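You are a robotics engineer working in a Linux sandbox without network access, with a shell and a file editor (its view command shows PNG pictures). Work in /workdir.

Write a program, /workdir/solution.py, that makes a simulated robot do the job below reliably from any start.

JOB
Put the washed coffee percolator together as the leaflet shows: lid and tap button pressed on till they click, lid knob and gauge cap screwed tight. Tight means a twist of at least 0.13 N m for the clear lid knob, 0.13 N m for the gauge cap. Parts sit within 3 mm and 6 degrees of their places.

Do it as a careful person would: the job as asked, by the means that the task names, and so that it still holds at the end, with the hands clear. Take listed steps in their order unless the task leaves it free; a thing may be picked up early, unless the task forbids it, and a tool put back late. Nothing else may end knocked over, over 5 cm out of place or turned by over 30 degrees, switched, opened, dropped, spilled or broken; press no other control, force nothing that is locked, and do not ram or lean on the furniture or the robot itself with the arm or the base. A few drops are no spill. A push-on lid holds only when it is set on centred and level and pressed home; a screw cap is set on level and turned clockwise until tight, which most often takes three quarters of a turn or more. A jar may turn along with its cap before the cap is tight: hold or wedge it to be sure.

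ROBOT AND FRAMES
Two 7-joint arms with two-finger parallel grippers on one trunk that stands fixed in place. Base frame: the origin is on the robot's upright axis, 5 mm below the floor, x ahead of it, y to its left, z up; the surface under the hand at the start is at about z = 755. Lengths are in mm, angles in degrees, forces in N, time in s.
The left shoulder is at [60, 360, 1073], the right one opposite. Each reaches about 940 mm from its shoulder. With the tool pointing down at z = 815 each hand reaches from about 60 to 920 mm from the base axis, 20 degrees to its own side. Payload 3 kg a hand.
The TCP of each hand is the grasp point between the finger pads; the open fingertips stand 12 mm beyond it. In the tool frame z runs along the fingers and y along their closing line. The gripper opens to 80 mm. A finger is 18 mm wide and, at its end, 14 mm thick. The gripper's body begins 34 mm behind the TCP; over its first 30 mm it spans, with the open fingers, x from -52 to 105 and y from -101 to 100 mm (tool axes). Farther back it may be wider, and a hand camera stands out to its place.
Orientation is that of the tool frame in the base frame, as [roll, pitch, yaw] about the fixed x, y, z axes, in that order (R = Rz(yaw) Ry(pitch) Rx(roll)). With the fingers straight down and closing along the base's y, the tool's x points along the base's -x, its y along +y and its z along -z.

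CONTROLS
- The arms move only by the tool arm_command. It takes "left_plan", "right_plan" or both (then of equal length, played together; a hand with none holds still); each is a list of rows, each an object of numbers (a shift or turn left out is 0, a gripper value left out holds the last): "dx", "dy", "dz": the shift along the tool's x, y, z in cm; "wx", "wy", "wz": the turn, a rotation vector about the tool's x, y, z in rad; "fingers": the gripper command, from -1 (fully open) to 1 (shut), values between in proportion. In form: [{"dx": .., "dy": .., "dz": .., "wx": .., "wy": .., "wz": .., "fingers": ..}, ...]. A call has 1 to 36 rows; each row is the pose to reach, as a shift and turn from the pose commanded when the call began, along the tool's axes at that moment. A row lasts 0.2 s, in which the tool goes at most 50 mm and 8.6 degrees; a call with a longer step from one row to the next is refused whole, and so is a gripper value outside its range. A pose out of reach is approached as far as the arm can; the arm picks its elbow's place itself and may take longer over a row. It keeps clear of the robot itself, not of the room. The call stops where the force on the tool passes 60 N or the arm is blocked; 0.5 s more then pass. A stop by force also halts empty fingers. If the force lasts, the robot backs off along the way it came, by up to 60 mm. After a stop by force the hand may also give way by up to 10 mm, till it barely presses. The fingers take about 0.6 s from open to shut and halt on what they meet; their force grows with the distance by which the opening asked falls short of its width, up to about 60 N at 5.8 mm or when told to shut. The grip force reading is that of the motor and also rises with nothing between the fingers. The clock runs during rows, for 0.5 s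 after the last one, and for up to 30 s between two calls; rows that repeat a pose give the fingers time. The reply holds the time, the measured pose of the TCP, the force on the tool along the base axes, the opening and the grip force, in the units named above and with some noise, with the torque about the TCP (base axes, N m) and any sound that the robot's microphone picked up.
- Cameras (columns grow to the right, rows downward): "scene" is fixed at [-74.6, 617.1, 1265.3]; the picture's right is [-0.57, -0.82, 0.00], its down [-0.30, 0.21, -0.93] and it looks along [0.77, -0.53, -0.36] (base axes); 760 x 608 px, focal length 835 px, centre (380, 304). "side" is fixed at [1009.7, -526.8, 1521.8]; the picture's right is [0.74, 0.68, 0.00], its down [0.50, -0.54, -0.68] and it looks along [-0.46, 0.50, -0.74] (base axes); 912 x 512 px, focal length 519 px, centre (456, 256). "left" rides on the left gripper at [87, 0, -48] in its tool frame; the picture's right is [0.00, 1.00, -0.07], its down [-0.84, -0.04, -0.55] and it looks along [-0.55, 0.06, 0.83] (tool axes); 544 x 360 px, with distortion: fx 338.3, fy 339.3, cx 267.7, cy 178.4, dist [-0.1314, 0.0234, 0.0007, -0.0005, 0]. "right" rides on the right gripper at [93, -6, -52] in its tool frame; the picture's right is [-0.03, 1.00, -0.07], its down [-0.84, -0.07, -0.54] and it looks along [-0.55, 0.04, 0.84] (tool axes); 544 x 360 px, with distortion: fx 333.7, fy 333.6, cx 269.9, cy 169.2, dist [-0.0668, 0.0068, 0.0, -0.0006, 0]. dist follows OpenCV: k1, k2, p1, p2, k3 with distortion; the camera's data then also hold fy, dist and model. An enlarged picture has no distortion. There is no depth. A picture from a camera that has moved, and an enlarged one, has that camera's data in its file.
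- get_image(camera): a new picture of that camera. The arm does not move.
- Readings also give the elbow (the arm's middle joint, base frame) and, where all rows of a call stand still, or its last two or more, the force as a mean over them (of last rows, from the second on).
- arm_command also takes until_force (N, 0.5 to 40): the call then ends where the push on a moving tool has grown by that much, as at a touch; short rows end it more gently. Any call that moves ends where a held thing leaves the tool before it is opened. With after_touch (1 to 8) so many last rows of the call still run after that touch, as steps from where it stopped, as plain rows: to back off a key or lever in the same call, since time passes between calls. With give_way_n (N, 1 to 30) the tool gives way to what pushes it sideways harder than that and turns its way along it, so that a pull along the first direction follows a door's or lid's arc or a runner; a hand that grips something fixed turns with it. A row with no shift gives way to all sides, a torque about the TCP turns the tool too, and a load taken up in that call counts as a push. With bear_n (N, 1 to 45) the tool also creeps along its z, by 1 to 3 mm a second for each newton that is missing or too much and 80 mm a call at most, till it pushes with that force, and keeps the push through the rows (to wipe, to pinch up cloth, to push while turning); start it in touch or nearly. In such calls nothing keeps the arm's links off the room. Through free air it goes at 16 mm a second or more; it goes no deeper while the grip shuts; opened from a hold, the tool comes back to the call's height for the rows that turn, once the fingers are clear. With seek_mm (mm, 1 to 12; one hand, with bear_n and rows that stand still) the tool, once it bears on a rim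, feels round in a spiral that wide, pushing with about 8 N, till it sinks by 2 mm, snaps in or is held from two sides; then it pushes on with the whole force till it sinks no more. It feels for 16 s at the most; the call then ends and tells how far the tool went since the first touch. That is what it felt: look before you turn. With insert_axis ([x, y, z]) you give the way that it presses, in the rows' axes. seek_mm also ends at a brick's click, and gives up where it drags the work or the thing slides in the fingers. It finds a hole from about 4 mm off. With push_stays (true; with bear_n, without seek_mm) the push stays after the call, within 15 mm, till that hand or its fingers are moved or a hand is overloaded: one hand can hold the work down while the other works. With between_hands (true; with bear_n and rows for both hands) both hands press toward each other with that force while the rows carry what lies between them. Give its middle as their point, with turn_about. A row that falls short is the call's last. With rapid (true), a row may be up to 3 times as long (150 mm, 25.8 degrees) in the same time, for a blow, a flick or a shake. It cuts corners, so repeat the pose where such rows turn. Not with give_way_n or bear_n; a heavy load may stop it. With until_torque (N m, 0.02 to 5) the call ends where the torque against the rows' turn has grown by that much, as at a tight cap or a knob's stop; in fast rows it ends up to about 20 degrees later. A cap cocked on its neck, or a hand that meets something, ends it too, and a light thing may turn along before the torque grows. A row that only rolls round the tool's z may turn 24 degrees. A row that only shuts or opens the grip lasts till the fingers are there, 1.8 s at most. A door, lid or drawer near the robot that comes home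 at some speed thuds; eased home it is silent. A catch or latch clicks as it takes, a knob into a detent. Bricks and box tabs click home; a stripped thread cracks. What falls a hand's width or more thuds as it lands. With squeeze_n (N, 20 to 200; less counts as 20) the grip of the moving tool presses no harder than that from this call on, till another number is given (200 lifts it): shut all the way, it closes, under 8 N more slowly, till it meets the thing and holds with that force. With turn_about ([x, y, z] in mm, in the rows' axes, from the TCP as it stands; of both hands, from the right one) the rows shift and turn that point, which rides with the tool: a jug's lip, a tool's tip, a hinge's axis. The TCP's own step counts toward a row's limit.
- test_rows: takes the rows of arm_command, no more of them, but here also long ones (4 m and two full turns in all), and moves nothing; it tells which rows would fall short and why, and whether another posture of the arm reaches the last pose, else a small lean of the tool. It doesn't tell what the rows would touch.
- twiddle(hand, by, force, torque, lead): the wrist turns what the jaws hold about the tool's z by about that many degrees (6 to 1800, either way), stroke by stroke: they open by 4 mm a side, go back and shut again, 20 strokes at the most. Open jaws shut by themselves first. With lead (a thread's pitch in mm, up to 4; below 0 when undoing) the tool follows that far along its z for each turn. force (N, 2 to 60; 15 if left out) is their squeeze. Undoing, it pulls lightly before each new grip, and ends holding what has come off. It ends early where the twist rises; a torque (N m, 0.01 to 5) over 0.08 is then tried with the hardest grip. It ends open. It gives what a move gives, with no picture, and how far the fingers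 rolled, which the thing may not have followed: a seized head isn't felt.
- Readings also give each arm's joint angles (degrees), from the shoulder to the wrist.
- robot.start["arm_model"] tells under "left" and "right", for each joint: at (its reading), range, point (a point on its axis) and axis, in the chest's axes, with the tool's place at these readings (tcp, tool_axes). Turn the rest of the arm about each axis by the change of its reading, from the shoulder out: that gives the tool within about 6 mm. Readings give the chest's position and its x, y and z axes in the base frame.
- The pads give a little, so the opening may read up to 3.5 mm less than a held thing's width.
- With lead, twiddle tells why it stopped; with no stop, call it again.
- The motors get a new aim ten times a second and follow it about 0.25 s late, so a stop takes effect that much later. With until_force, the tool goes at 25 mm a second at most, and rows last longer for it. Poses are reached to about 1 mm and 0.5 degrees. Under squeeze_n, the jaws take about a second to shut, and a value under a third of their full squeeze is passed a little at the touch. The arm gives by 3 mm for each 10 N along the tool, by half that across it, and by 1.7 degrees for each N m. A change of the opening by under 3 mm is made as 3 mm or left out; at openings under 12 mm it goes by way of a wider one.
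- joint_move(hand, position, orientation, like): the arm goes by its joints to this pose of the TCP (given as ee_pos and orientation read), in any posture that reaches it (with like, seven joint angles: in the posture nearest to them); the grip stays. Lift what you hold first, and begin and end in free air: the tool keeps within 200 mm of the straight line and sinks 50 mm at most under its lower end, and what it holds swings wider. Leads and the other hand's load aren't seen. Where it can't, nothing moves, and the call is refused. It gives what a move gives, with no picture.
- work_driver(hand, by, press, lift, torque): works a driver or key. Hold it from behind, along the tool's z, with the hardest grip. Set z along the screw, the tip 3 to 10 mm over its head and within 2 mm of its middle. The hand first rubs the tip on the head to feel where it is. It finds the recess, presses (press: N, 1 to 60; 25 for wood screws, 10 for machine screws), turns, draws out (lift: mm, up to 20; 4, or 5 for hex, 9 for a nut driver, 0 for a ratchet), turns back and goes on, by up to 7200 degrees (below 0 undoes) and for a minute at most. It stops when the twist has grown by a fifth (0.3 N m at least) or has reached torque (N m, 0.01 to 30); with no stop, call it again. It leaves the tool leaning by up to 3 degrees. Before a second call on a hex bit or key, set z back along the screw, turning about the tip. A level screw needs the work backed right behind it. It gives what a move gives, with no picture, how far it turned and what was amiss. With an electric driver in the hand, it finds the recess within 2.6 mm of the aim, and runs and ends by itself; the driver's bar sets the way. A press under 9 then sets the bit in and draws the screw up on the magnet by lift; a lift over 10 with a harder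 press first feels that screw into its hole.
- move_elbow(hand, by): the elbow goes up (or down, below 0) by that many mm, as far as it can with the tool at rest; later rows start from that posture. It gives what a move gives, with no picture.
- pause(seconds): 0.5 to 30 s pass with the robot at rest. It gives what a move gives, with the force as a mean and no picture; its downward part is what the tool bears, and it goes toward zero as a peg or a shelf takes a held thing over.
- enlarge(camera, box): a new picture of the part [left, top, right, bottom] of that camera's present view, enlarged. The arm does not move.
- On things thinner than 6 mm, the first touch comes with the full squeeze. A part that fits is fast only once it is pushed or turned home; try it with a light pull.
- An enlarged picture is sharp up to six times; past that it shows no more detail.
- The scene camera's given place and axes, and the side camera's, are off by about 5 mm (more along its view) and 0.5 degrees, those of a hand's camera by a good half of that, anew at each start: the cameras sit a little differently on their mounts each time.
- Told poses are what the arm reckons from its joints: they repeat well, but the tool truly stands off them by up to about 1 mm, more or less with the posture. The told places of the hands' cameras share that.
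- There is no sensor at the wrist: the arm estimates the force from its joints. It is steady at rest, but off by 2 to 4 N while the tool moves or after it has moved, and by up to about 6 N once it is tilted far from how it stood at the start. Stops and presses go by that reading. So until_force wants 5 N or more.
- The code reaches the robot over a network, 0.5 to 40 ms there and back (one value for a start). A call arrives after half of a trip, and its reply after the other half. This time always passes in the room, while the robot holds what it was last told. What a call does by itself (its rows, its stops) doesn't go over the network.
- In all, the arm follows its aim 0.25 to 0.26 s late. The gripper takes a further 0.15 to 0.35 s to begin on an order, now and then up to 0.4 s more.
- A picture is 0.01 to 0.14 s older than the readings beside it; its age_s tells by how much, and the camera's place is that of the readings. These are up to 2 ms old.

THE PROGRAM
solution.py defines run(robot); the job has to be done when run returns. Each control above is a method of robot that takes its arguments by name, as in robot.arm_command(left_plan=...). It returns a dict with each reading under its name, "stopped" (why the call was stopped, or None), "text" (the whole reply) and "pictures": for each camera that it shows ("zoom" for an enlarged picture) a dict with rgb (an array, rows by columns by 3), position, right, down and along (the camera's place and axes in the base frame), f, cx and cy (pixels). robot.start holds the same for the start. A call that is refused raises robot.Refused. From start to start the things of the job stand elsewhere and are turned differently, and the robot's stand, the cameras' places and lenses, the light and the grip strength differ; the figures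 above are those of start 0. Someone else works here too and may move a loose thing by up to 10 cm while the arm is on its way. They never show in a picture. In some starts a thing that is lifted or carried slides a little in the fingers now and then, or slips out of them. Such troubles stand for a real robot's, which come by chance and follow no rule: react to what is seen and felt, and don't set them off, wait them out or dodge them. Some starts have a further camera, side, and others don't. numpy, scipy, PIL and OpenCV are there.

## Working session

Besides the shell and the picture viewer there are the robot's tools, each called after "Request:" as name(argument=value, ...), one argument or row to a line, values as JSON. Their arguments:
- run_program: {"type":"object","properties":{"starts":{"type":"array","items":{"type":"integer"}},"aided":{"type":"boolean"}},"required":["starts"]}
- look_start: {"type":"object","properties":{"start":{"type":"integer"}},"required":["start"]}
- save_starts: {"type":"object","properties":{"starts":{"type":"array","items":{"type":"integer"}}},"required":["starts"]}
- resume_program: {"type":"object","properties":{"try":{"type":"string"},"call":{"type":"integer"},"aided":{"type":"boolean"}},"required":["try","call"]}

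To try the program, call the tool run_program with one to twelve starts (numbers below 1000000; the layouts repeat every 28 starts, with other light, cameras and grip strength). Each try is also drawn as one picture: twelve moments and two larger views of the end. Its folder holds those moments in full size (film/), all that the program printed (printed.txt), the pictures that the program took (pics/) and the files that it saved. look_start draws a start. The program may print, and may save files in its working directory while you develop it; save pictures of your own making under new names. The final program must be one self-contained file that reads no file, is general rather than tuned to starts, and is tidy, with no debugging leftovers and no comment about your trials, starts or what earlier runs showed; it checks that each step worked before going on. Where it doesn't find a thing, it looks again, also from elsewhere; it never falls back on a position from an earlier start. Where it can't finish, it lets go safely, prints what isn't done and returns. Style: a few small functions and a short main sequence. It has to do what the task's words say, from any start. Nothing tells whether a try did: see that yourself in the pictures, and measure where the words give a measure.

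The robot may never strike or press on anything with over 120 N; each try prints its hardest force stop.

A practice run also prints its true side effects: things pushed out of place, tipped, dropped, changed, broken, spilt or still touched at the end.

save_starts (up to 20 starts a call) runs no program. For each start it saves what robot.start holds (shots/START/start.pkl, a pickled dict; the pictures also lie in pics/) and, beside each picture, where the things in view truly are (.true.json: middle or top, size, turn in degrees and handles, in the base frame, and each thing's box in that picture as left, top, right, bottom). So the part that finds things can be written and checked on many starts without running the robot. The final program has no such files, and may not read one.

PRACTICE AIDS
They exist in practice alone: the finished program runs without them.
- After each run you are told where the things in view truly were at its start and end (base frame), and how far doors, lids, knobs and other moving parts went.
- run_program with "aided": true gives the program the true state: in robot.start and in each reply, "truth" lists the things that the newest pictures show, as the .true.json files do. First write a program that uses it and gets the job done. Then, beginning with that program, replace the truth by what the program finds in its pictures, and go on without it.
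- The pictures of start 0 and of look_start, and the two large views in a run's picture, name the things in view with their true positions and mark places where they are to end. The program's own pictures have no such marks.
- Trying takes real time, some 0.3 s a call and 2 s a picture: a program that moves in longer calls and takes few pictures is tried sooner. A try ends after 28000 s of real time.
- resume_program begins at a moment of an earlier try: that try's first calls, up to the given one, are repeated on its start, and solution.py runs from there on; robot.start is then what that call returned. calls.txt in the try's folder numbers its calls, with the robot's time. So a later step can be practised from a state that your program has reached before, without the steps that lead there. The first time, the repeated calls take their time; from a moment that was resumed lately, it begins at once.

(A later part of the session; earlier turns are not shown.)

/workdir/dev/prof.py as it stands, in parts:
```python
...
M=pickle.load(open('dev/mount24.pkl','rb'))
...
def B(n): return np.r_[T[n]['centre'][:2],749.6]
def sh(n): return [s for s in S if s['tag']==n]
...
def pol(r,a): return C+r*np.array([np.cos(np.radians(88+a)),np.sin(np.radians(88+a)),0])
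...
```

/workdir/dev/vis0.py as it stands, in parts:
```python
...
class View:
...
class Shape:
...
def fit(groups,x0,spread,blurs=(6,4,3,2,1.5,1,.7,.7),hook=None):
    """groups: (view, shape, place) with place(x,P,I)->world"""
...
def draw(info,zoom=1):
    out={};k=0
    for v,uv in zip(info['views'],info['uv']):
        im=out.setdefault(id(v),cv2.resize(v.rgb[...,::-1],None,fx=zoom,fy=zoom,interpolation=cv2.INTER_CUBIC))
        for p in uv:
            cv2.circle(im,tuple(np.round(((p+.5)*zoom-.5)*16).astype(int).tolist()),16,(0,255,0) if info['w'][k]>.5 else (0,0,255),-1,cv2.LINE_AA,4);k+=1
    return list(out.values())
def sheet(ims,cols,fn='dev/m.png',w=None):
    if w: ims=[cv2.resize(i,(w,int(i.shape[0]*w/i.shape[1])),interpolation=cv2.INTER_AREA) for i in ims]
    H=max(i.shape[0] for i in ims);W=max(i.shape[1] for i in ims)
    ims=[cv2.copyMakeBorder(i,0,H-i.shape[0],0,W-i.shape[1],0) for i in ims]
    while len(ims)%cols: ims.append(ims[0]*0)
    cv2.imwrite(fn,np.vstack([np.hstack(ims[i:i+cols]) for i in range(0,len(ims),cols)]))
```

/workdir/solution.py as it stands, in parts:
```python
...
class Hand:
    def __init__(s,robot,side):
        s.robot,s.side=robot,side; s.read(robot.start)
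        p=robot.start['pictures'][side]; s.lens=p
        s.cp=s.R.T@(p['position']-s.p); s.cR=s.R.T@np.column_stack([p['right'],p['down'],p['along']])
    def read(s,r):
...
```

View /workdir/dev/m.png

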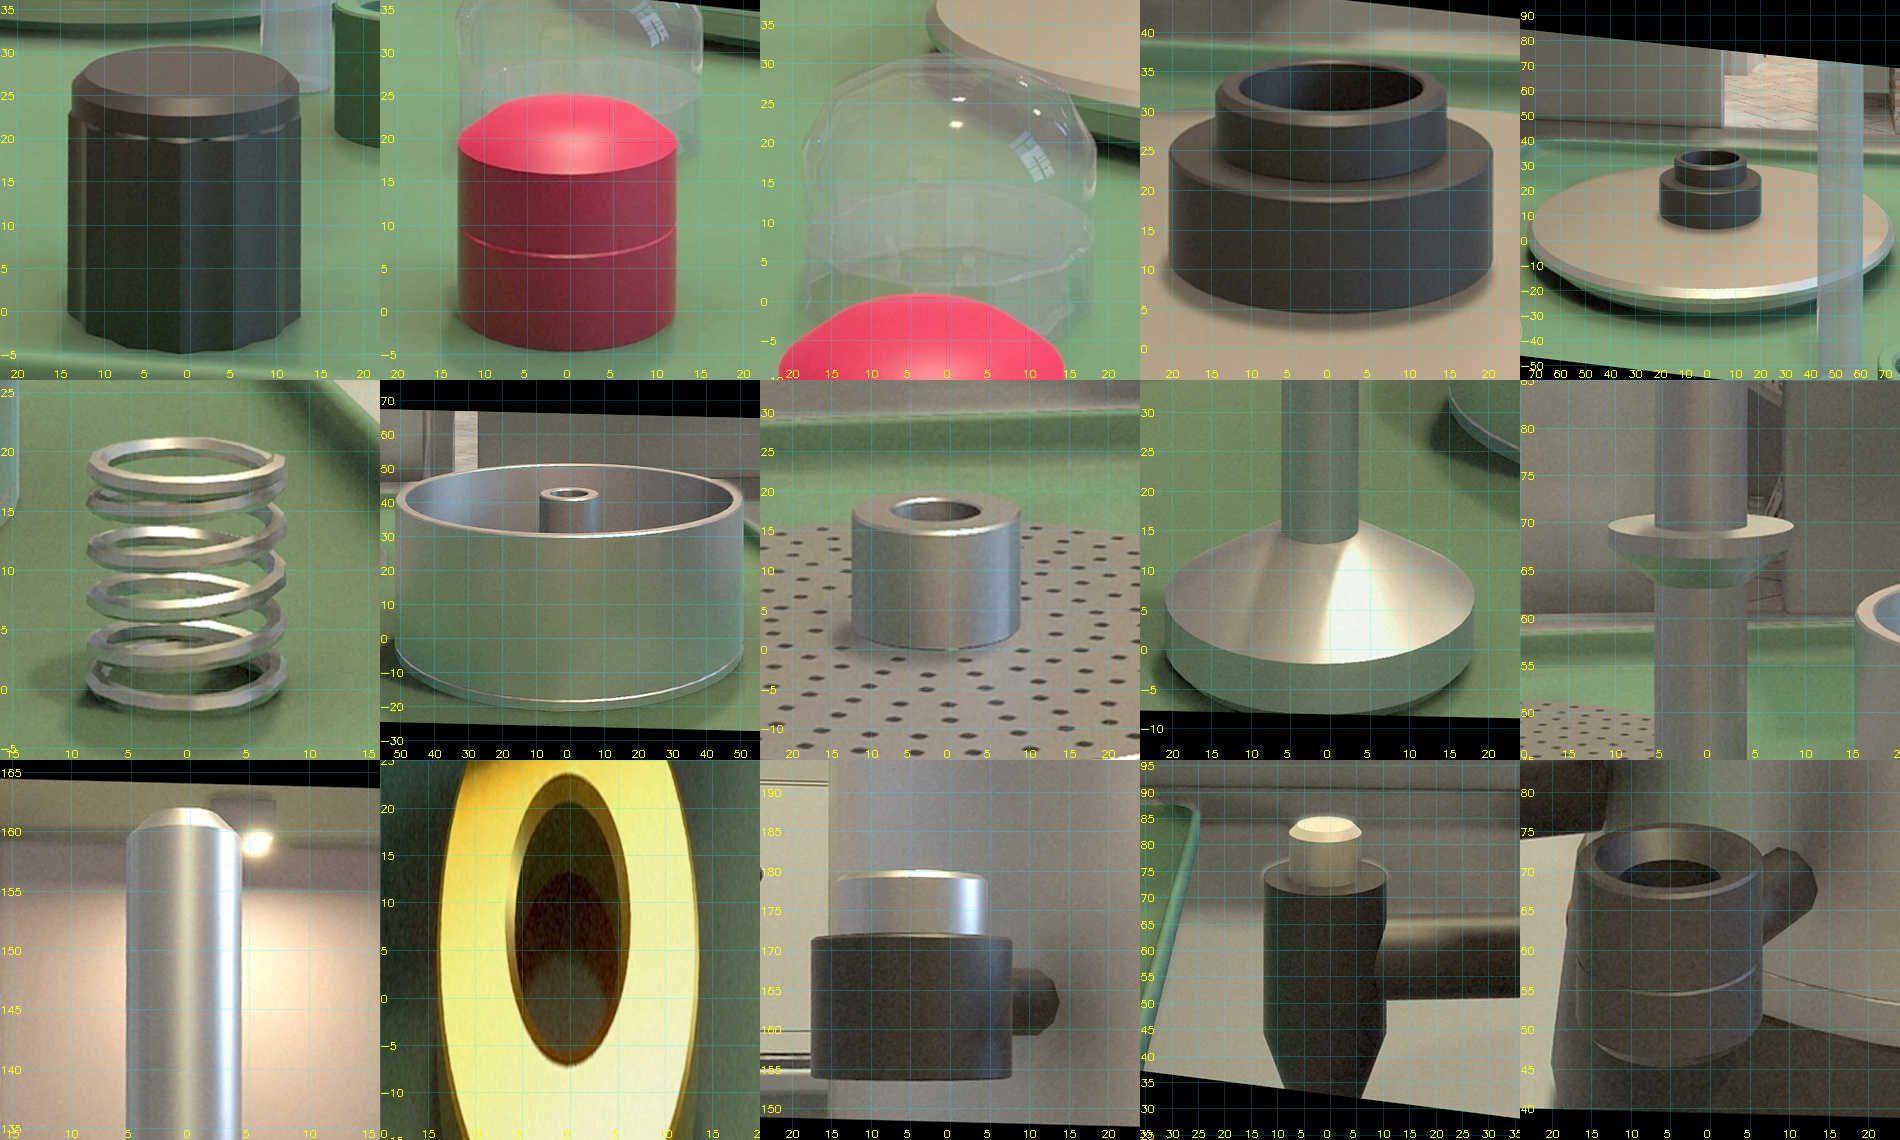

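```bash
cd /workdir; cat > dev/prof2.py <<'E'
from prof import *
np.set_printoptions(precision=1,suppress=True,linewidth=200)
S+=[s for s in pickle.load(open('runs/007_start24/shots.pkl','rb')) if s['tag']=='rim']
def free(name,shots,base,prof,rings=None,bl=(8,6,4,3,2,1.5,1)):
    shp=Shape(prof,rings); V=[View(s['pic'],M[s['side']]) for s in shots]; n=len(prof); p0=shp.profile
    def mk(j):
        def place(x,P,I):
            P=P.copy()
            if I is not None:
                d=x[3:3+2*n].reshape(n,2); dr=np.interp(I,range(n),d[:,0]); dz=np.interp(I,range(n),d[:,1])
                P[:,:2]*=(1+dr/np.hypot(P[:,0],P[:,1]))[:,None]; P[:,2]+=dz
            return P+x[:3]+x[3+2*n+3*j:6+2*n+3*j]
        return place
    G=[(v,shp,mk(j)) for j,v in enumerate(V)]
    x,i=fit(G,np.r_[base,np.zeros(2*n+3*len(V))],np.r_[3,3,1,[.001]*(2*n),[.3]*(3*len(V))],blurs=bl)
    x,i=fit(G,x,np.r_[3,3,1,[.3]*(2*n),[.2]*(3*len(V))],blurs=(2,1.5,1,1,.7,.7))
    print(name,x[:3],round(i['score'],2),round(i['rms'],2),[tuple(map(float,q)) for q in (p0+x[3:3+2*n].reshape(n,2)+[0,x[2]-base[2]]).round(1)])
    return x,draw(i)
ims=[]
for n,p in [('gauge cap',[(0,0),(13.4,0),(13.4,23.3),(13.1,25.7),(11.6,27.2),(0,27.2)]),('tap button',[(0,0),(12.6,0),(12.6,19.5),(0,22.3)]),
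 ('clear lid knob',[(0,0),(18,0),(18,9),(18.3,17.5),(15.5,24),(9,28),(0,29.3)]),
 ('percolator lid',[(0,0),(64.8,0),(64.8,3.5),(70.9,3.5),(70.9,6),(68.5,7.5),(20.4,11.5),(20.4,24.8),(14.5,24.8),(14.5,32),(13.3,33.2),(11.5,33.2),(11.5,20),(0,20)]),
 ('coffee basket',[(0,0),(50.4,0),(50.4,41),(48,41),(48,3),(8.5,3),(8.5,42.5),(5.8,42.5),(5.8,3),(0,3)]),
 ('spreader plate',[(0,0),(52.5,0),(52.5,2.5),(10.6,2.5),(10.6,17.4),(5.8,17.4),(5.8,1),(0,1)]),
 ('pump stem',[(0,0),(17.4,0),(19.4,2),(19.4,7),(4.85,15),(4.85,64),(9.7,67.5),(9.7,69.4),(4.85,69.4),(4.85,158.7),(2.6,161),(0,161)]),
 ('gauge tube',[(0,0),(5.8,0),(5.8,131),(4.8,132),(0,132)])]:
    x,im=free(n,sh(n),B(n),p); ims+=im[:1]
x,im=free('collar',sh('brass collar')[:1]+sh('coffee basket')[:2],B('brass collar'),[(0,0),(13.6,0),(13.6,9.7),(6.4,9.7),(5.7,8.7),(5.7,.5),(0,.5)]); ims+=im[:1]
for n,b,p in [('G',pol(94,42),[(0,154),(12.6,154),(12.6,172),(9.5,172),(9.5,179),(8.6,180),(6.5,178),(6.5,156),(0,156)]),('T',pol(112,0),[(0,28),(6,28),(11.6,44),(11.6,74),(6.8,74),(6.8,82.5),(5.3,84),(0,84)])]:
    x,im=free(n,sh(n),b,p,bl=(30,25,20,15,10,8,6,4,3,2,1.5,1)); d=x[:3]-C; print(np.hypot(*d[:2]),np.degrees(np.arctan2(d[1],d[0]))); ims+=im[:1]
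x,im=free('well',sh('floor')+sh('rim')[:3]+sh('rim')[14:19],C,[(0,30),(26,30),(26,44),(23,44),(20.5,41),(20.5,34),(0,34)],rings=[2,3,4,5]); ims+=im[:1]
x,im=free('floor',sh('floor')+sh('rim')[:3]+sh('rim')[14:19],C,[(65.3,36)]);
sheet(ims,4,w=480)
E
cd /workdir; PYTHONPATH=dev python3 dev/prof2.py
```

```text
Traceback (most recent call last):
  File "/workdir/dev/prof2.py", line 1, in <module>
    from prof import *
  File "/workdir/dev/prof.py", line 2, in <module>
    from vis0 import *
  File "/workdir/dev/vis0.py", line 1, in <module>
    import numpy as np, cv2
ModuleNotFoundError: No module named 'cv2'
```

View /workdir/dev/m.png

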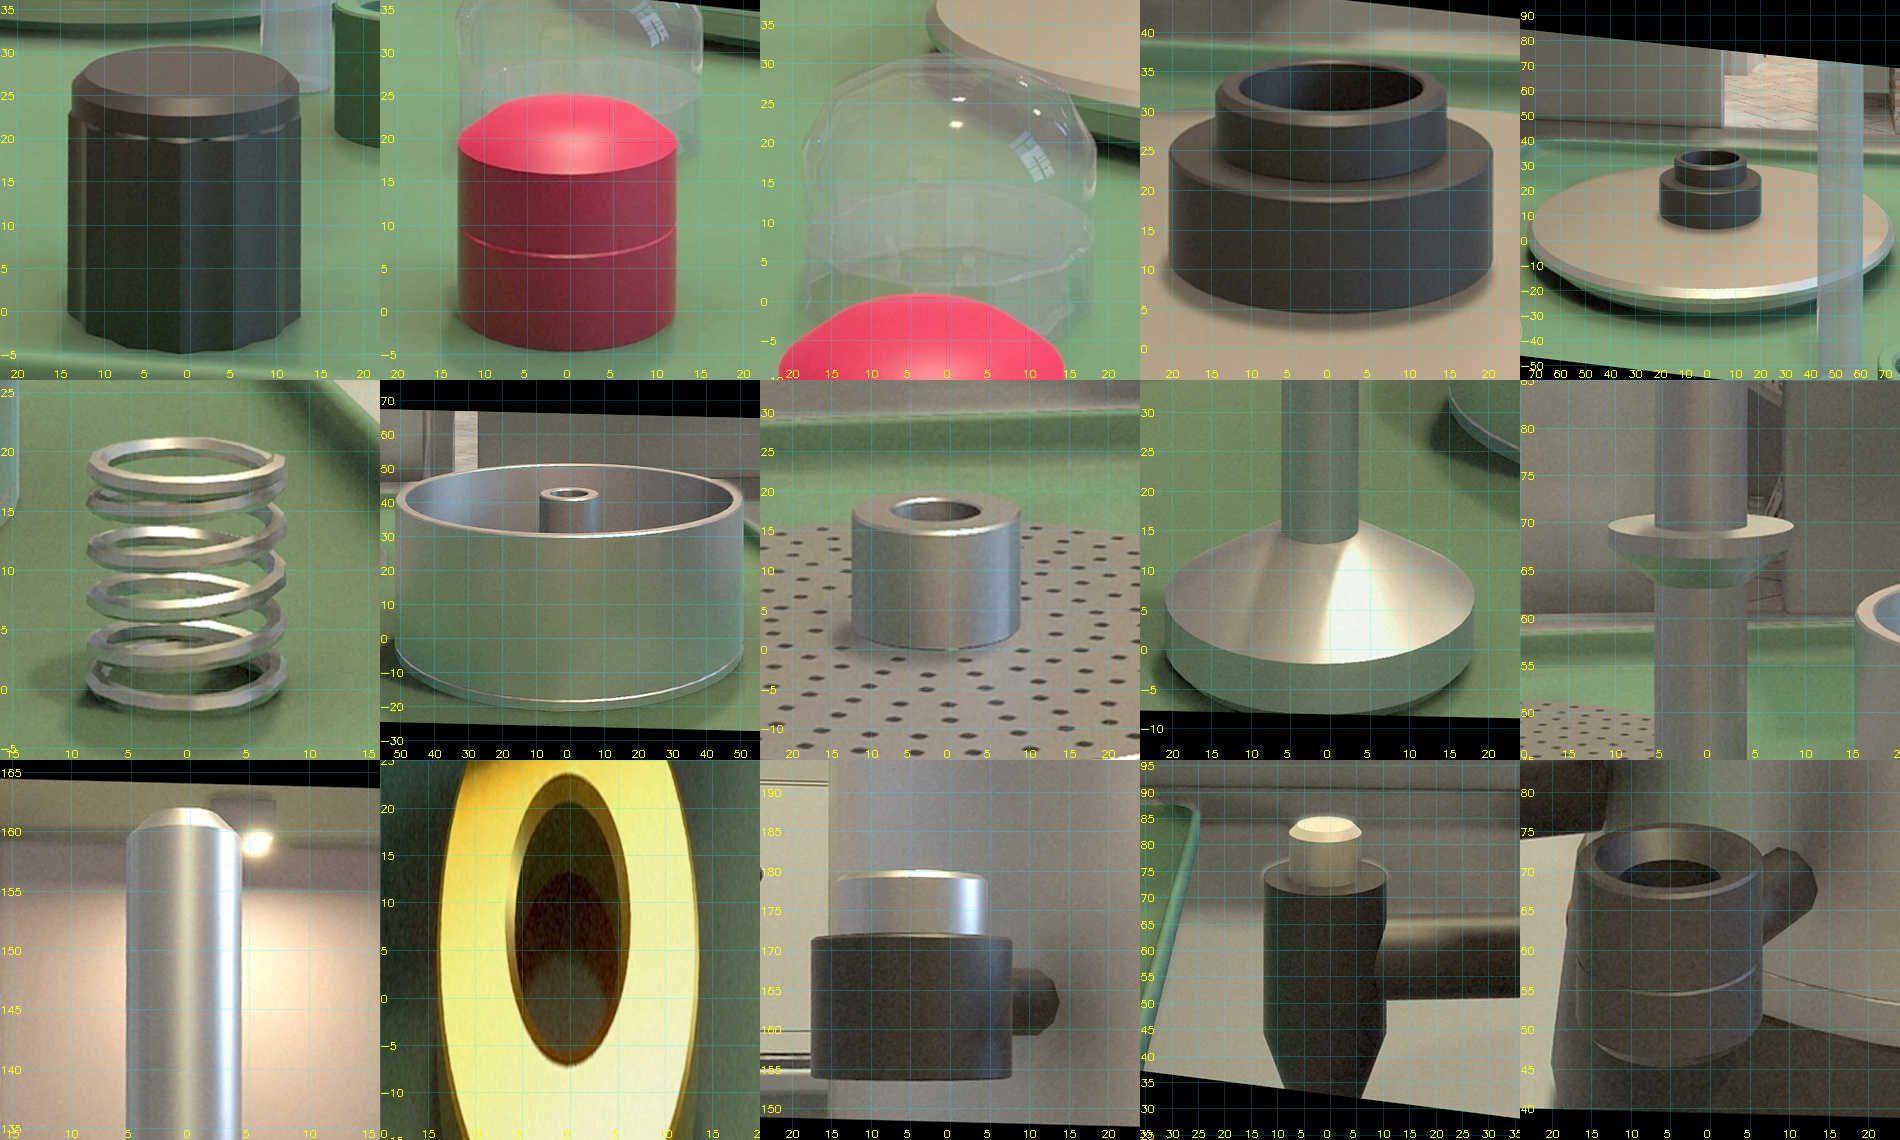

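```bash
cd /workdir; rm dev/m.png; python3 dev/prof2.py
```

```text
gauge cap [ 582.9 -314.   750.3] 0.7 0.46 [(0.0, 0.7), (13.5, 0.8), (13.3, 24.1), (13.1, 26.3), (11.7, 27.8), (0.0, 27.9)]
tap button [ 596.7 -229.5  750.1] 0.79 0.28 [(0.0, 0.5), (12.6, 0.6), (12.6, 19.9), (0.0, 22.8)]
clear lid knob [ 659.8 -226.6  750.6] 0.39 0.65 [(0.0, 1.0), (18.1, 1.2), (18.4, 9.5), (18.5, 18.9), (15.9, 24.8), (9.0, 29.2), (0.0, 30.3)]
percolator lid [ 775.5 -283.   750.7] 0.61 0.56 [(0.0, 1.1), (64.8, 1.0), (64.8, 4.6), (70.8, 4.7), (70.7, 8.3), (69.3, 9.3), (20.4, 12.4), (20.1, 26.0), (14.5, 25.9), (14.6, 32.7), (13.6, 33.7), (11.7, 33.5), (11.3, 21.1), (0.0, 21.1)]
coffee basket [781.2 185.7 750. ] 0.74 0.47 [(0.0, 0.4), (50.9, 1.6), (50.5, 42.1), (48.0, 41.9), (47.6, 3.0), (8.9, 3.2), (8.5, 42.1), (5.7, 42.0), (5.8, 3.4), (0.0, 3.4)]
spreader plate [872.7 289.2 748.9] 0.74 0.42 [(0.0, -0.7), (52.2, -1.1), (52.3, 2.0), (10.7, 2.0), (10.3, 16.6), (5.7, 16.6), (5.8, 0.3), (0.0, 0.3)]
pump stem [703.2 278.7 750. ] 0.71 0.38 [(0.0, 0.4), (17.5, 0.6), (19.4, 1.8), (19.4, 7.7), (4.9, 15.5), (4.9, 64.1), (9.6, 67.9), (9.7, 69.9), (4.9, 69.9), (4.9, 159.2), (2.9, 161.2), (0.0, 161.4)]
gauge tube [ 677.4 -324.4  750.3] 0.7 0.4 [(0.0, 0.7), (5.8, 0.9), (5.9, 131.7), (4.8, 132.6), (0.0, 132.7)]
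collar [879.1 169.2 750.5] 0.75 0.32 [(0.0, 0.9), (13.6, 1.0), (13.2, 10.6), (6.5, 10.5), (5.6, 9.5), (5.7, 1.3), (0.0, 1.4)]
G [596.4  21.1 743.8] 0.72 0.43 [(0.0, 153.3), (12.6, 153.7), (12.4, 171.2), (9.6, 171.4), (9.6, 178.1), (8.8, 178.9), (6.5, 177.6), (6.5, 155.3), (0.0, 155.3)]
97.35749698207863 130.85404004721272
T [663.8  60.5 744.3] 0.73 0.3 [(0.0, 27.8), (5.5, 28.2), (11.6, 44.1), (11.7, 73.7), (6.8, 73.7), (6.8, 82.0), (5.4, 83.5), (0.0, 83.8)]
113.03855198589412 88.1039707026792
well [660.2 -51.9 751.3] 0.53 0.62 [(0.0, 36.8), (26.1, 36.8), (26.1, 50.0), (24.1, 51.5), (20.1, 47.7), (21.2, 41.2), (0.0, 40.8)]
floor [659.9 -52.  748.6] 0.55 0.6 [(67.5, 40.3)]
```

View /workdir/dev/m.png

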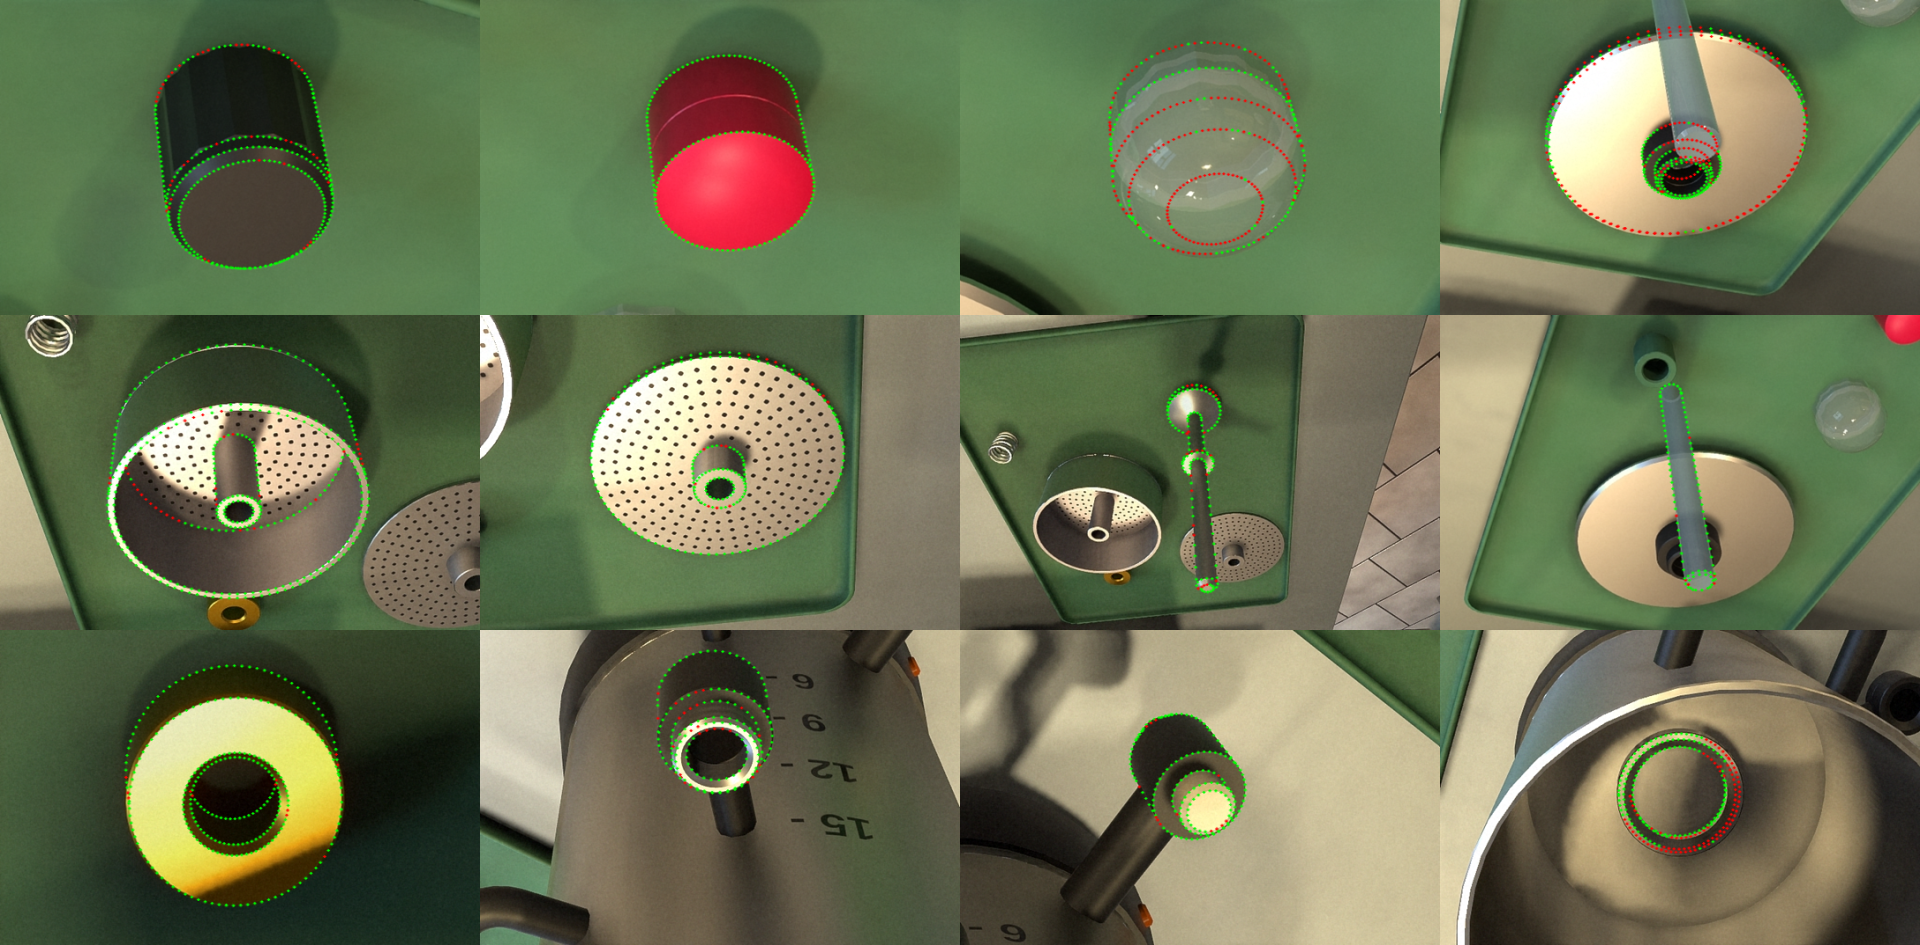

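```bash
cd /workdir; mkdir -p src; cat > src/a_geo.py <<'E'
"""Put a coffee percolator together.

Every part is a solid of revolution, so it is found by laying its outline on the edges in the
hand cameras' pictures. Lengths are in mm, for a percolator of nominal size; angles in degrees.
"""
import cv2
import numpy as np
from scipy.spatial.transform import Rotation

X, Y, UP = np.eye(3)
norm = np.linalg.norm
inv = np.linalg.inv


class Trouble(Exception):
    """A step did not work."""


# ------------------------------------------------------------------ geometry

def unit(v):
    return v / (norm(v, axis=-1, keepdims=True) + 1e-12)


def turn(vector):
    return Rotation.from_rotvec(vector, degrees=True).as_matrix()


def heading(angle):
    return turn(angle * UP) @ X


def bearing(v):
    return np.degrees(np.arctan2(v[1], v[0]))


def wrap(angle):
    return (angle + 180) % 360 - 180


def frame(at=(0, 0, 0), axes=np.eye(3)):
    pose = np.eye(4)
    pose[:3, :3], pose[:3, 3] = axes, at
    return pose


def apply(pose, points):
    return points @ pose[:3, :3].T + pose[:3, 3]


def shifted(pose, by):
    return frame(by) @ pose


def tilt(pose):
    return np.degrees(np.arccos(np.clip(unit(pose[:3, 2])[2], -1, 1)))


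def attitude(yaw, lean=0):
    """Tool axes: fingers down, swung by lean away from the camera's side, then turned by yaw."""
    return turn(yaw * UP) @ turn(-lean * Y) @ np.diag([-1., 1, -1])


class Shape:
    """A solid of revolution: its (radius, height) profile, and the corners that show as rings.

    lit marks rings whose inside is brighter (1) or darker (-1) than their outside.
    """

    def __init__(self, profile, rings, lit=None, clear=False):
        self.profile, self.rings, self.lit = np.array(profile, float), rings, lit or {}
        self.radius, self.height = self.profile.max(0)
        self.low = self.profile[:, 1].min()
        self.solid = np.zeros((int(8 * (self.height - self.low)) + 34, int(8 * self.radius) + 18), np.uint8)
        if not clear:
            cv2.fillPoly(self.solid, [np.int32(8 * (self.profile - [0, self.low - 2]) + .5)], 1)
            self.solid = cv2.erode(self.solid, np.ones((3, 3)))

    def inside(self, points):
        row = np.clip(8 * (points[..., 2] - self.low + 2) + .5, 0, self.solid.shape[0] - 1)
        col = np.clip(8 * np.hypot(points[..., 0], points[..., 1]) + .5, 0, self.solid.shape[1] - 1)
        return self.solid[row.astype(int), col.astype(int)] > 0

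    def outline(self, eye, step):
        """The edges seen from eye, about step apart, as rows of point, tangent and lit."""
        facing, off, rows = np.arctan2(eye[1], eye[0]), np.hypot(*eye[:2]) + 1e-6, []

        def add(r, z, a, tangent, lit=0):
            rows.append(np.column_stack(np.broadcast_arrays(r * np.cos(a), r * np.sin(a), z, *tangent, lit)))

        for i in self.rings:
            r, z = self.profile[i]
            a = facing + np.linspace(0, 2 * np.pi, int(np.clip(6.3 * r / step, 8, 90)), endpoint=False)
            add(r, z, a, (-np.sin(a), np.cos(a), 0), self.lit.get(i, 0))
        for (r0, z0), (r1, z1) in zip(self.profile, self.profile[1:]):
            slope = (r1 - r0) / max(z1 - z0, 1e-6)
            cosine = (r0 + slope * (eye[2] - z0)) / off
            if z1 - z0 > 2.5 and abs(cosine) < 1:
                n = int(np.clip((z1 - z0) * off / norm(eye) / step, 1, 40))
                z = z0 + (z1 - z0) * (np.arange(n) + .5) / n
                for a in facing + np.arccos(cosine) * np.array([-1, 1]):
                    add(r0 + slope * (z - z0), z, a, (slope * np.cos(a), slope * np.sin(a), 1))
        rows = np.vstack(rows)
        depth = np.arange(.7, np.hypot(2 * self.radius, self.height - self.low), .8)[:, None]
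        return rows[~self.inside(rows[:, None, :3] + unit(eye - rows[:, None, :3]) * depth).any(1)]


E
cat > src/b_shapes.py <<'E'
RIM = Shape([(67.9, 208.6), (65.3, 208.6)], [0, 1], {0: 1, 1: -1})
GAUGE = Shape([(0, 153.7), (12.5, 153.7), (12.5, 171.3), (9.6, 171.3), (9.6, 178.1), (8.8, 179), (6.5, 177.6),
               (6.5, 155), (0, 155)], [1, 2, 3, 4, 6])
TAP = Shape([(0, 28), (5.5, 28), (11.6, 44), (11.6, 73.7), (6.8, 73.7), (6.8, 82), (5.4, 83.5), (0, 83.5)],
            [1, 3, 4, 5, 6])
STEM = Shape([(0, 0), (17.5, 0), (19.4, 1.4), (19.4, 7.3), (4.9, 15.1), (4.9, 63.7), (9.7, 67.5), (9.7, 69.5),
              (4.9, 69.5), (4.9, 158.8), (2.8, 160.9), (0, 160.9)], [2, 3, 4, 6, 7, 8, 9, 10])
SPRING = Shape([(0, 0), (8.4, 0.5), (8.4, 18.6), (6.8, 18.6), (6.8, 1), (0, 1)], [1, 2, 3])
COLLAR = Shape([(0, 0), (13.5, 0), (13.4, 9.6), (6.5, 9.6), (5.6, 8.6), (5.6, .5), (0, .5)], [1, 2, 3, 4])
BASKET = Shape([(0, 0), (50.5, .5), (50.5, 41.6), (48, 41.6), (48, 2.8), (8.6, 2.8), (8.6, 42), (5.7, 42),
                (5.7, 3), (0, 3)], [1, 2, 3, 5, 6, 7])
SPREADER = Shape([(0, 0), (52.3, 0), (52.3, 2.8), (10.5, 2.8), (10.5, 17.4), (5.7, 17.4), (5.7, 1), (0, 1)],
                 [1, 2, 3, 4, 5])
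LID = Shape([(0, 0), (64.8, 0), (64.8, 3.8), (70.8, 3.8), (70.8, 6.8), (20.3, 11.4), (20.3, 25), (14.5, 25),
             (14.5, 32), (11.6, 32.7), (11.6, 20), (0, 20)], [3, 4, 5, 6, 7, 8, 9])
KNOB = Shape([(0, 0), (18.1, 0), (18.3, 8.5), (18.5, 17.9), (15.9, 23.8), (9, 28.2), (0, 29.3)], [1, 2, 3])
TUBE = Shape([(0, 0), (5.8, 0), (5.8, 131), (4.8, 132), (0, 132)], [1, 2, 3])
CAP = Shape([(0, 0), (13.4, 0), (13.4, 23.3), (13.1, 25.6), (11.7, 27.1), (0, 27.1)], [1, 3, 4])
BUTTON = Shape([(0, 0), (12.6, 0), (12.6, 19.4), (0, 22.3)], [1, 2])


E
cat > src/c_vis.py <<'E'
# ------------------------------------------------------------------ seeing

class View:
    """A picture with its colour gradients. mount corrects the camera's given place."""

    def __init__(self, picture, mount):
        self.rgb, self.f = picture["rgb"], picture["f"]
        self.centre = np.array([picture["cx"], picture["cy"]]) - .5
        self.given = camera_pose(picture)
        self.pose = self.given @ mount
        smooth = cv2.GaussianBlur(22 * np.sqrt(np.float32(self.rgb) + 30), (0, 0), 1)
        self.gx, self.gy = (cv2.Sobel(smooth, -1, dx, 1 - dx) / 8 for dx in (1, 0))
        self.noise = max(.25, np.percentile(np.sqrt((self.gx ** 2 + self.gy ** 2).sum(2)), 25))

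    def pixels(self, points):
        """Where points, given in the camera's frame, show."""
        return self.centre + self.f * points[..., :2] / np.maximum(points[..., 2:], 1)

    def shows(self, pixels):
        return ((pixels > 3) & (pixels < np.array(self.rgb.shape[1::-1]) - 4)).all(-1)

    def outline(self, shape, pose, spacing=5):
        """The edge rows of a shape at pose, in the camera's frame, spacing pixels apart."""
        eye = inv(pose)[:3, 3]
        return shape.outline(eye, spacing * norm(eye - UP * (shape.low + shape.height) / 2) / self.f)

    def trace(self, rows, pose):
        """Pixels and normals of edge rows."""
        pixels = self.pixels(apply(pose, rows[:, :3]))
        along = self.pixels(apply(pose, rows[:, :3] + .1 * rows[:, 3:6])) - pixels
        return pixels, unit(along)[:, ::-1] * [1, -1]

    def edges(self, pixels, normals, lit, reach):
        """Offsets and strengths of the edges met along each normal."""
        steps = np.arange(-reach, reach + .1, .5)
        spots = np.float32(pixels[:, None] + steps[:, None] * normals[:, None])
        gx, gy = (cv2.remap(g, spots, None, cv2.INTER_CUBIC) for g in (self.gx, self.gy))
        nx, ny = normals.T[:, :, None, None]
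        slope = gx * nx + gy * ny
        across, along = norm(slope, axis=2), norm(gx * ny - gy * nx, axis=2)[:, 1:-1]
        before, here, after = across[:, :-2], across[:, 1:-1], across[:, 2:]
        peak = (here > before) & (here >= after) & (slope.sum(2)[:, 1:-1] * lit[:, None] >= 0)
        offset = steps[1:-1] + peak * .25 * (before - after) / np.minimum(before - 2 * here + after, -1e-6)
        aligned = np.clip((here ** 2 - 3 * along ** 2) / (here ** 2 + along ** 2 + 1e-6), 0, 1)
        return offset, peak * aligned * here ** 2 / (here ** 2 + 9 * self.noise ** 2) * np.sqrt(here / (here + 4))


def camera_pose(picture):
    return frame(picture["position"], np.column_stack([picture[k] for k in ("right", "down", "along")]))


def adjust(scene, count, slack=6):
    """Lay outlines on the pictures' edges, starting up to about slack pixels off.

    scene(x) lists (view, shape, pose in the camera's frame) for count unknowns x, each expected
    within about 1 of zero. Returns x and, for each entry, the share of its outline that is found.
    """
    x = np.zeros(count)
    for step, blur in enumerate(np.geomspace(slack, .7, 9)):
        entries = scene(x)
        if step % 4 == 0:
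            outlines = [view.outline(shape, pose) for view, shape, pose in entries]
        nudged = [scene(x + dx) for dx in 1e-3 * np.eye(count)]
        terms = []
        for i, ((view, _, pose), rows) in enumerate(zip(entries, outlines)):
            pixels, normals = view.trace(rows, pose)
            offset, strength = view.edges(pixels, normals, rows[:, 6], round(3 * blur) + 2)
            moved = np.array([view.pixels(apply(other[i][2], rows[:, :3])) for other in nudged])
            shown = view.shows(pixels)
            terms.append((offset, strength * shown[:, None], 1e3 * ((moved - pixels) * normals).sum(2).T,
                          shown, np.full(len(rows), i)))
        offset, strength, rate, shown, entry = map(np.concatenate, zip(*terms))
        dx = np.zeros(count)
        for _ in range(6):
            pull = strength * np.exp(-.5 * ((offset - (rate @ dx)[:, None]) / blur) ** 2)
            total = pull.sum(1)
            found = total / (total + .15)
            weighted = rate.T * found / (4 * blur ** 2)
            aim = (pull * offset).sum(1) / (total + 1e-9)
            dx = np.linalg.solve(weighted @ rate + np.eye(count), weighted @ aim - x)
        x = x + dx
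    return x, np.bincount(entry, found) / np.maximum(np.bincount(entry, shown), 10)


def fit(views, shape, pose, freedom, slack=6, about=None):
    """Refine a shape's pose. freedom: the likely shifts and turns, in the frame about."""
    about = frame(pose[:3, 3]) if about is None else about
    basis = np.diag(freedom)[np.flatnonzero(freedom)]
    cameras, local = [inv(view.pose) for view in views], inv(about) @ pose

    def placed(x):
        move = x @ basis
        return about @ frame(move[:3], turn(move[3:])) @ local

    x, found = adjust(lambda x: [(v, shape, c @ placed(x)) for v, c in zip(views, cameras)], len(basis), slack)
    return placed(x), found


E
cat > src/d_hand.py <<'E'
# ------------------------------------------------------------------ hands

class Hand:
    """One arm with its gripper and camera."""

    def __init__(self, robot, side):
        self.robot, self.side, self.sign = robot, side, 1 if side == "left" else -1
        self.note(robot.start)
        self.lens = robot.start["pictures"][side]
        self.camera = inv(self.pose) @ camera_pose(self.lens)
        self.mount = np.eye(4)

    def note(self, reply):
        self.reply = reply
        axes = Rotation.from_euler("xyz", reply[self.side + "_orientation"], degrees=True).as_matrix()
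        self.pose = frame(reply[self.side + "_ee_pos"], axes)
        self.at = self.pose[:3, 3]
        self.width = reply[self.side + "_gripper_width"]
        self.force = np.array(reply[self.side + "_force"])
        return reply

    def command(self, rows, **options):
        return self.note(self.robot.arm_command(**{self.side + "_plan": rows}, **options))

    def rows(self, poses):
        moves = [inv(self.pose) @ pose for pose in poses]
        values = [[*m[:3, 3] / 10, *Rotation.from_matrix(m[:3, :3]).as_rotvec()] for m in moves]
        return [dict(zip(("dx", "dy", "dz", "wx", "wy", "wz"), map(float, row))) for row in values]

    def move(self, *goals, step=40, rest=2, **options):
        """Go through the goals in straight lines, step mm to a row, and rest there for some rows."""
        path = [self.pose]
        for goal in goals:
            start = path[-1]
            way = inv(start) @ goal
            swing = Rotation.from_matrix(way[:3, :3]).as_rotvec(degrees=True)
            count = int(max(norm(way[:3, 3]) / step, norm(swing) / 7.5)) + 1
            path += [start @ frame(way[:3, 3] * k / count, turn(swing * k / count)) for k in range(1, count + 1)]
        path = path[1:] + path[-1:] * rest
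        for first in range(0, len(path), 36):
            self.command(self.rows(path[first:first + 36]), **options)
        return self.reply

    def settle(self, goal):
        for _ in range(3):
            if norm(goal[:3, 3] - self.at) < .35:
                break
            self.move(goal, rest=1)

    def open(self, width):
        self.command([{"fingers": float(np.clip(1 - width / 40, -1, 1))}] * 2)

    def shut(self, squeeze):
        self.command([{"fingers": 1}] * 2, squeeze_n=squeeze)

    def aimed(self, target, yaw, lean, distance, off=(0, 0)):
        """The tool pose at which the camera has target at that distance, off its axis by (right, down)."""
        axes = attitude(yaw, lean)
        return frame(target - axes @ apply(self.camera, distance * unit(np.array([*off, 1]))), axes)

    def look(self, target=None, radius=0):
        """A picture of everything in view, or of the ball round target."""
        size = np.array(self.lens["rgb"].shape[1::-1])
        middle = half = size / 2
        if target is not None:
            spot = apply(inv(self.pose @ self.camera @ self.mount), target)
            ray = np.clip(spot[:2] / max(spot[2], 1), -1, 1)
            ray = ray * (1 + self.lens.get("dist", [0])[0] * ray @ ray)
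            half = size * np.clip(self.lens["f"] * radius / max(spot[2], 1) / size[1], 1 / 12, .5)
            middle = np.clip([self.lens["cx"], self.lens["cy"]] + self.lens["f"] * ray, half, size - half)
        box = [int(round(v)) for v in (*middle - half, *middle + half)]
        return View(self.robot.enlarge(camera=self.side, box=box)["pictures"]["zoom"], self.mount)


E
cat > dev/dbg.py <<'E'

# ---------------- dev instrumentation
import pickle, time
np.set_printoptions(precision=2, suppress=True, linewidth=200)
TRUTH={}
class Spy:
    def __init__(s,robot):
        s.robot=robot; s.start=robot.start; s.Refused=robot.Refused; s.n=0; s.see(robot.start)
    def see(s,r):
        for t in r.get('truth') or []: TRUTH[t['name']]=t
    def __getattr__(s,name):
        def call(**k):
            r=getattr(s.robot,name)(**k); s.n+=1; s.see(r); return r
        return call
def say(h,tag=''):
    r=h.reply; extra=[l for l in r['text'].split('\n') if not l.startswith(('left_','right_','chest','t:')) and 'joints allow' not in l]
    print('#%d'%h.robot.n,tag,'t',r['t'],h.at,'yaw %.1f'%wrap(r[h.side+'_orientation'][2]-180),'F',h.force,'T',r[h.side+'_ft_torque'],'w',h.width,r[h.side+'_grasp_force'],r['stopped'] or '',extra or '')
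def tru(*names):
    for n in names:
        t=[v for k,v in TRUTH.items() if k.endswith(n)][0]; print('   true',n,{k:v for k,v in t.items() if k not in('name','box','size')})
E
cat > dev/e4.py <<'E'
def calibrate(h,C):
    V=[]; s=-h.sign
    for yaw,lean,d,off in [(-30,0,230,(0,0)),(20,30,220,(0,0)),(30,0,300,(.3,-.2)),(30,-12,180,(0,0)),(90,0,230,(-.25,0))]:
        h.move(h.aimed(C,s*yaw,lean,d,off)); V.append(h.look(C,90))
    def un(x): return frame(C+10*x[:3],np.eye(3)*(1+.03*x[3]))@frame(-208.6*UP), frame(3*x[4:7],turn(.4*x[7:]))
    def scene(x):
        pot,m=un(x); return [(v,RIM,inv(v.given@m)@pot) for v in V]
    x,f=adjust(scene,10,10); pot,h.mount=un(x); print(h.side,pot[:3,3],pot[0,0],3*x[4:7],.4*x[7:],f)
    h.move(frame([480,h.sign*330,1080],attitude(0)))
    return pot
def pick(h,name,shape,S,gz,width,safe,lean=0,sq=30):
    t=TRUTH[name]; pose=frame([*t['centre'][:2],t['foot_top_z'][0]],S*np.eye(3))
    def g(): return frame(apply(pose,gz*UP),attitude(0,lean))
    h.open(width+18); top=shifted(g(),UP*(safe-g()[2,3])); V=[]
    h.move(shifted(h.pose,UP*(safe-h.at[2])),top,shifted(g(),UP*130))
    rad=np.hypot(shape.radius,shape.height/4)+10
    V.append(h.look(apply(pose,UP*shape.height/2),rad)); h.move(shifted(g(),UP*40)); V.append(h.look(apply(pose,UP*shape.height*.6),rad))
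    pose,f=fit(V,shape,pose,[3,3,3,0,0,0],8); print(name,pose[:3,3],f,t['centre'],t['foot_top_z'])
    h.move(shifted(g(),UP*25),g(),step=12); h.settle(g()); h.shut(sq); say(h,'gripped')
    held=inv(h.pose)@pose
    h.move(shifted(h.pose,UP*20),step=10,rest=0); h.move(shifted(h.pose,UP*(safe-h.at[2]))); say(h,'lifted')
    return held
def inhand(h,shape,held):
    pose=h.pose@held; v=h.look(apply(pose,UP*shape.height*.4),np.hypot(shape.radius,shape.height/4)+8)
    p,f=fit([v],shape,pose,[1,.3,2,.5,3,0],about=h.pose); a=inv(h.pose)@p
    print('   inhand',held[:3,3],a[:3,3],a[:3,2],f)
def run(robot):
    robot=Spy(robot); L,R=Hand(robot,'left'),Hand(robot,'right')
    t=TRUTH['coffee percolator']; face=t['yaw']-90; z0,z1=t['foot_top_z']
    C=np.array(t['centre'])-25.3*heading(face); C[2]=z1
    for h in (R,L): h.move(frame([480,h.sign*330,1080],attitude(0)))
    potR=calibrate(R,C); pot=calibrate(L,C); S=pot[0,0]; rim=apply(pot,208.6*UP)[2]
    print('STATE',dict(potR=potR.tolist(),pot=pot.tolist(),L=L.mount.tolist(),R=R.mount.tolist(),face=face))
    def tool(base,held,yaw=0,lean=0):
        A=attitude(yaw,lean); return frame(base-A@held[:3,3],A)
    h=L
    for name,shape,gz,w,zin,zend in [('pump stem',STEM,151,10,56,34),('basket spring',SPRING,16,17,206,166),('brass collar',COLLAR,13.3,27,206,169),('coffee basket',BASKET,42,17,206,138),('spreader plate',SPREADER,16.5,21,206,178)]:
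        safe=rim+gz+25
        held=pick(h,name,shape,S,gz,w,max(safe,rim+60))
        h.move(tool(apply(pot,UP*235),held)); inhand(h,shape,held)
        g=tool(apply(pot,UP*zin),held); h.move(g,step=25); h.settle(g); say(h,'above')
        h.move(tool(apply(pot,UP*zend),held),step=4,until_force=6); say(h,'down'); print('   base z',(apply(inv(pot)@h.pose@held,0*UP)))
        h.open(w+10); h.move(shifted(h.pose,UP*(rim+120-h.at[2]))); h.move(shifted(h.pose,X*35)); h.look(apply(pot,UP*130),60); tru(name,'stem')
    h.move(frame([480,330,1080],attitude(0)))
    h=R; pot=potR
    held=pick(h,'percolator lid',LID,S,25,41,rim+70,sq=50)
    h.move(tool(apply(pot,UP*245),held)); inhand(h,LID,held)
    g=tool(apply(pot,UP*214),held); h.move(g,step=25); h.settle(g); say(h,'above')
    h.move(tool(apply(pot,UP*200),held),step=2,until_force=6); say(h,'down'); print('   base z',(apply(inv(pot)@h.pose@held,0*UP)))
    for i in range(8):
        h.move(shifted(h.pose,-UP*2),step=2); say(h,'press')
        if abs(h.force[2])>45: break
    h.open(60); h.move(shifted(h.pose,UP*80)); h.look(apply(pot,UP*220),80); tru('percolator lid','percolator')
E
cat src/[a-d]_*.py dev/dbg.py dev/e4.py > solution.py
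```

```text
(no output)
```

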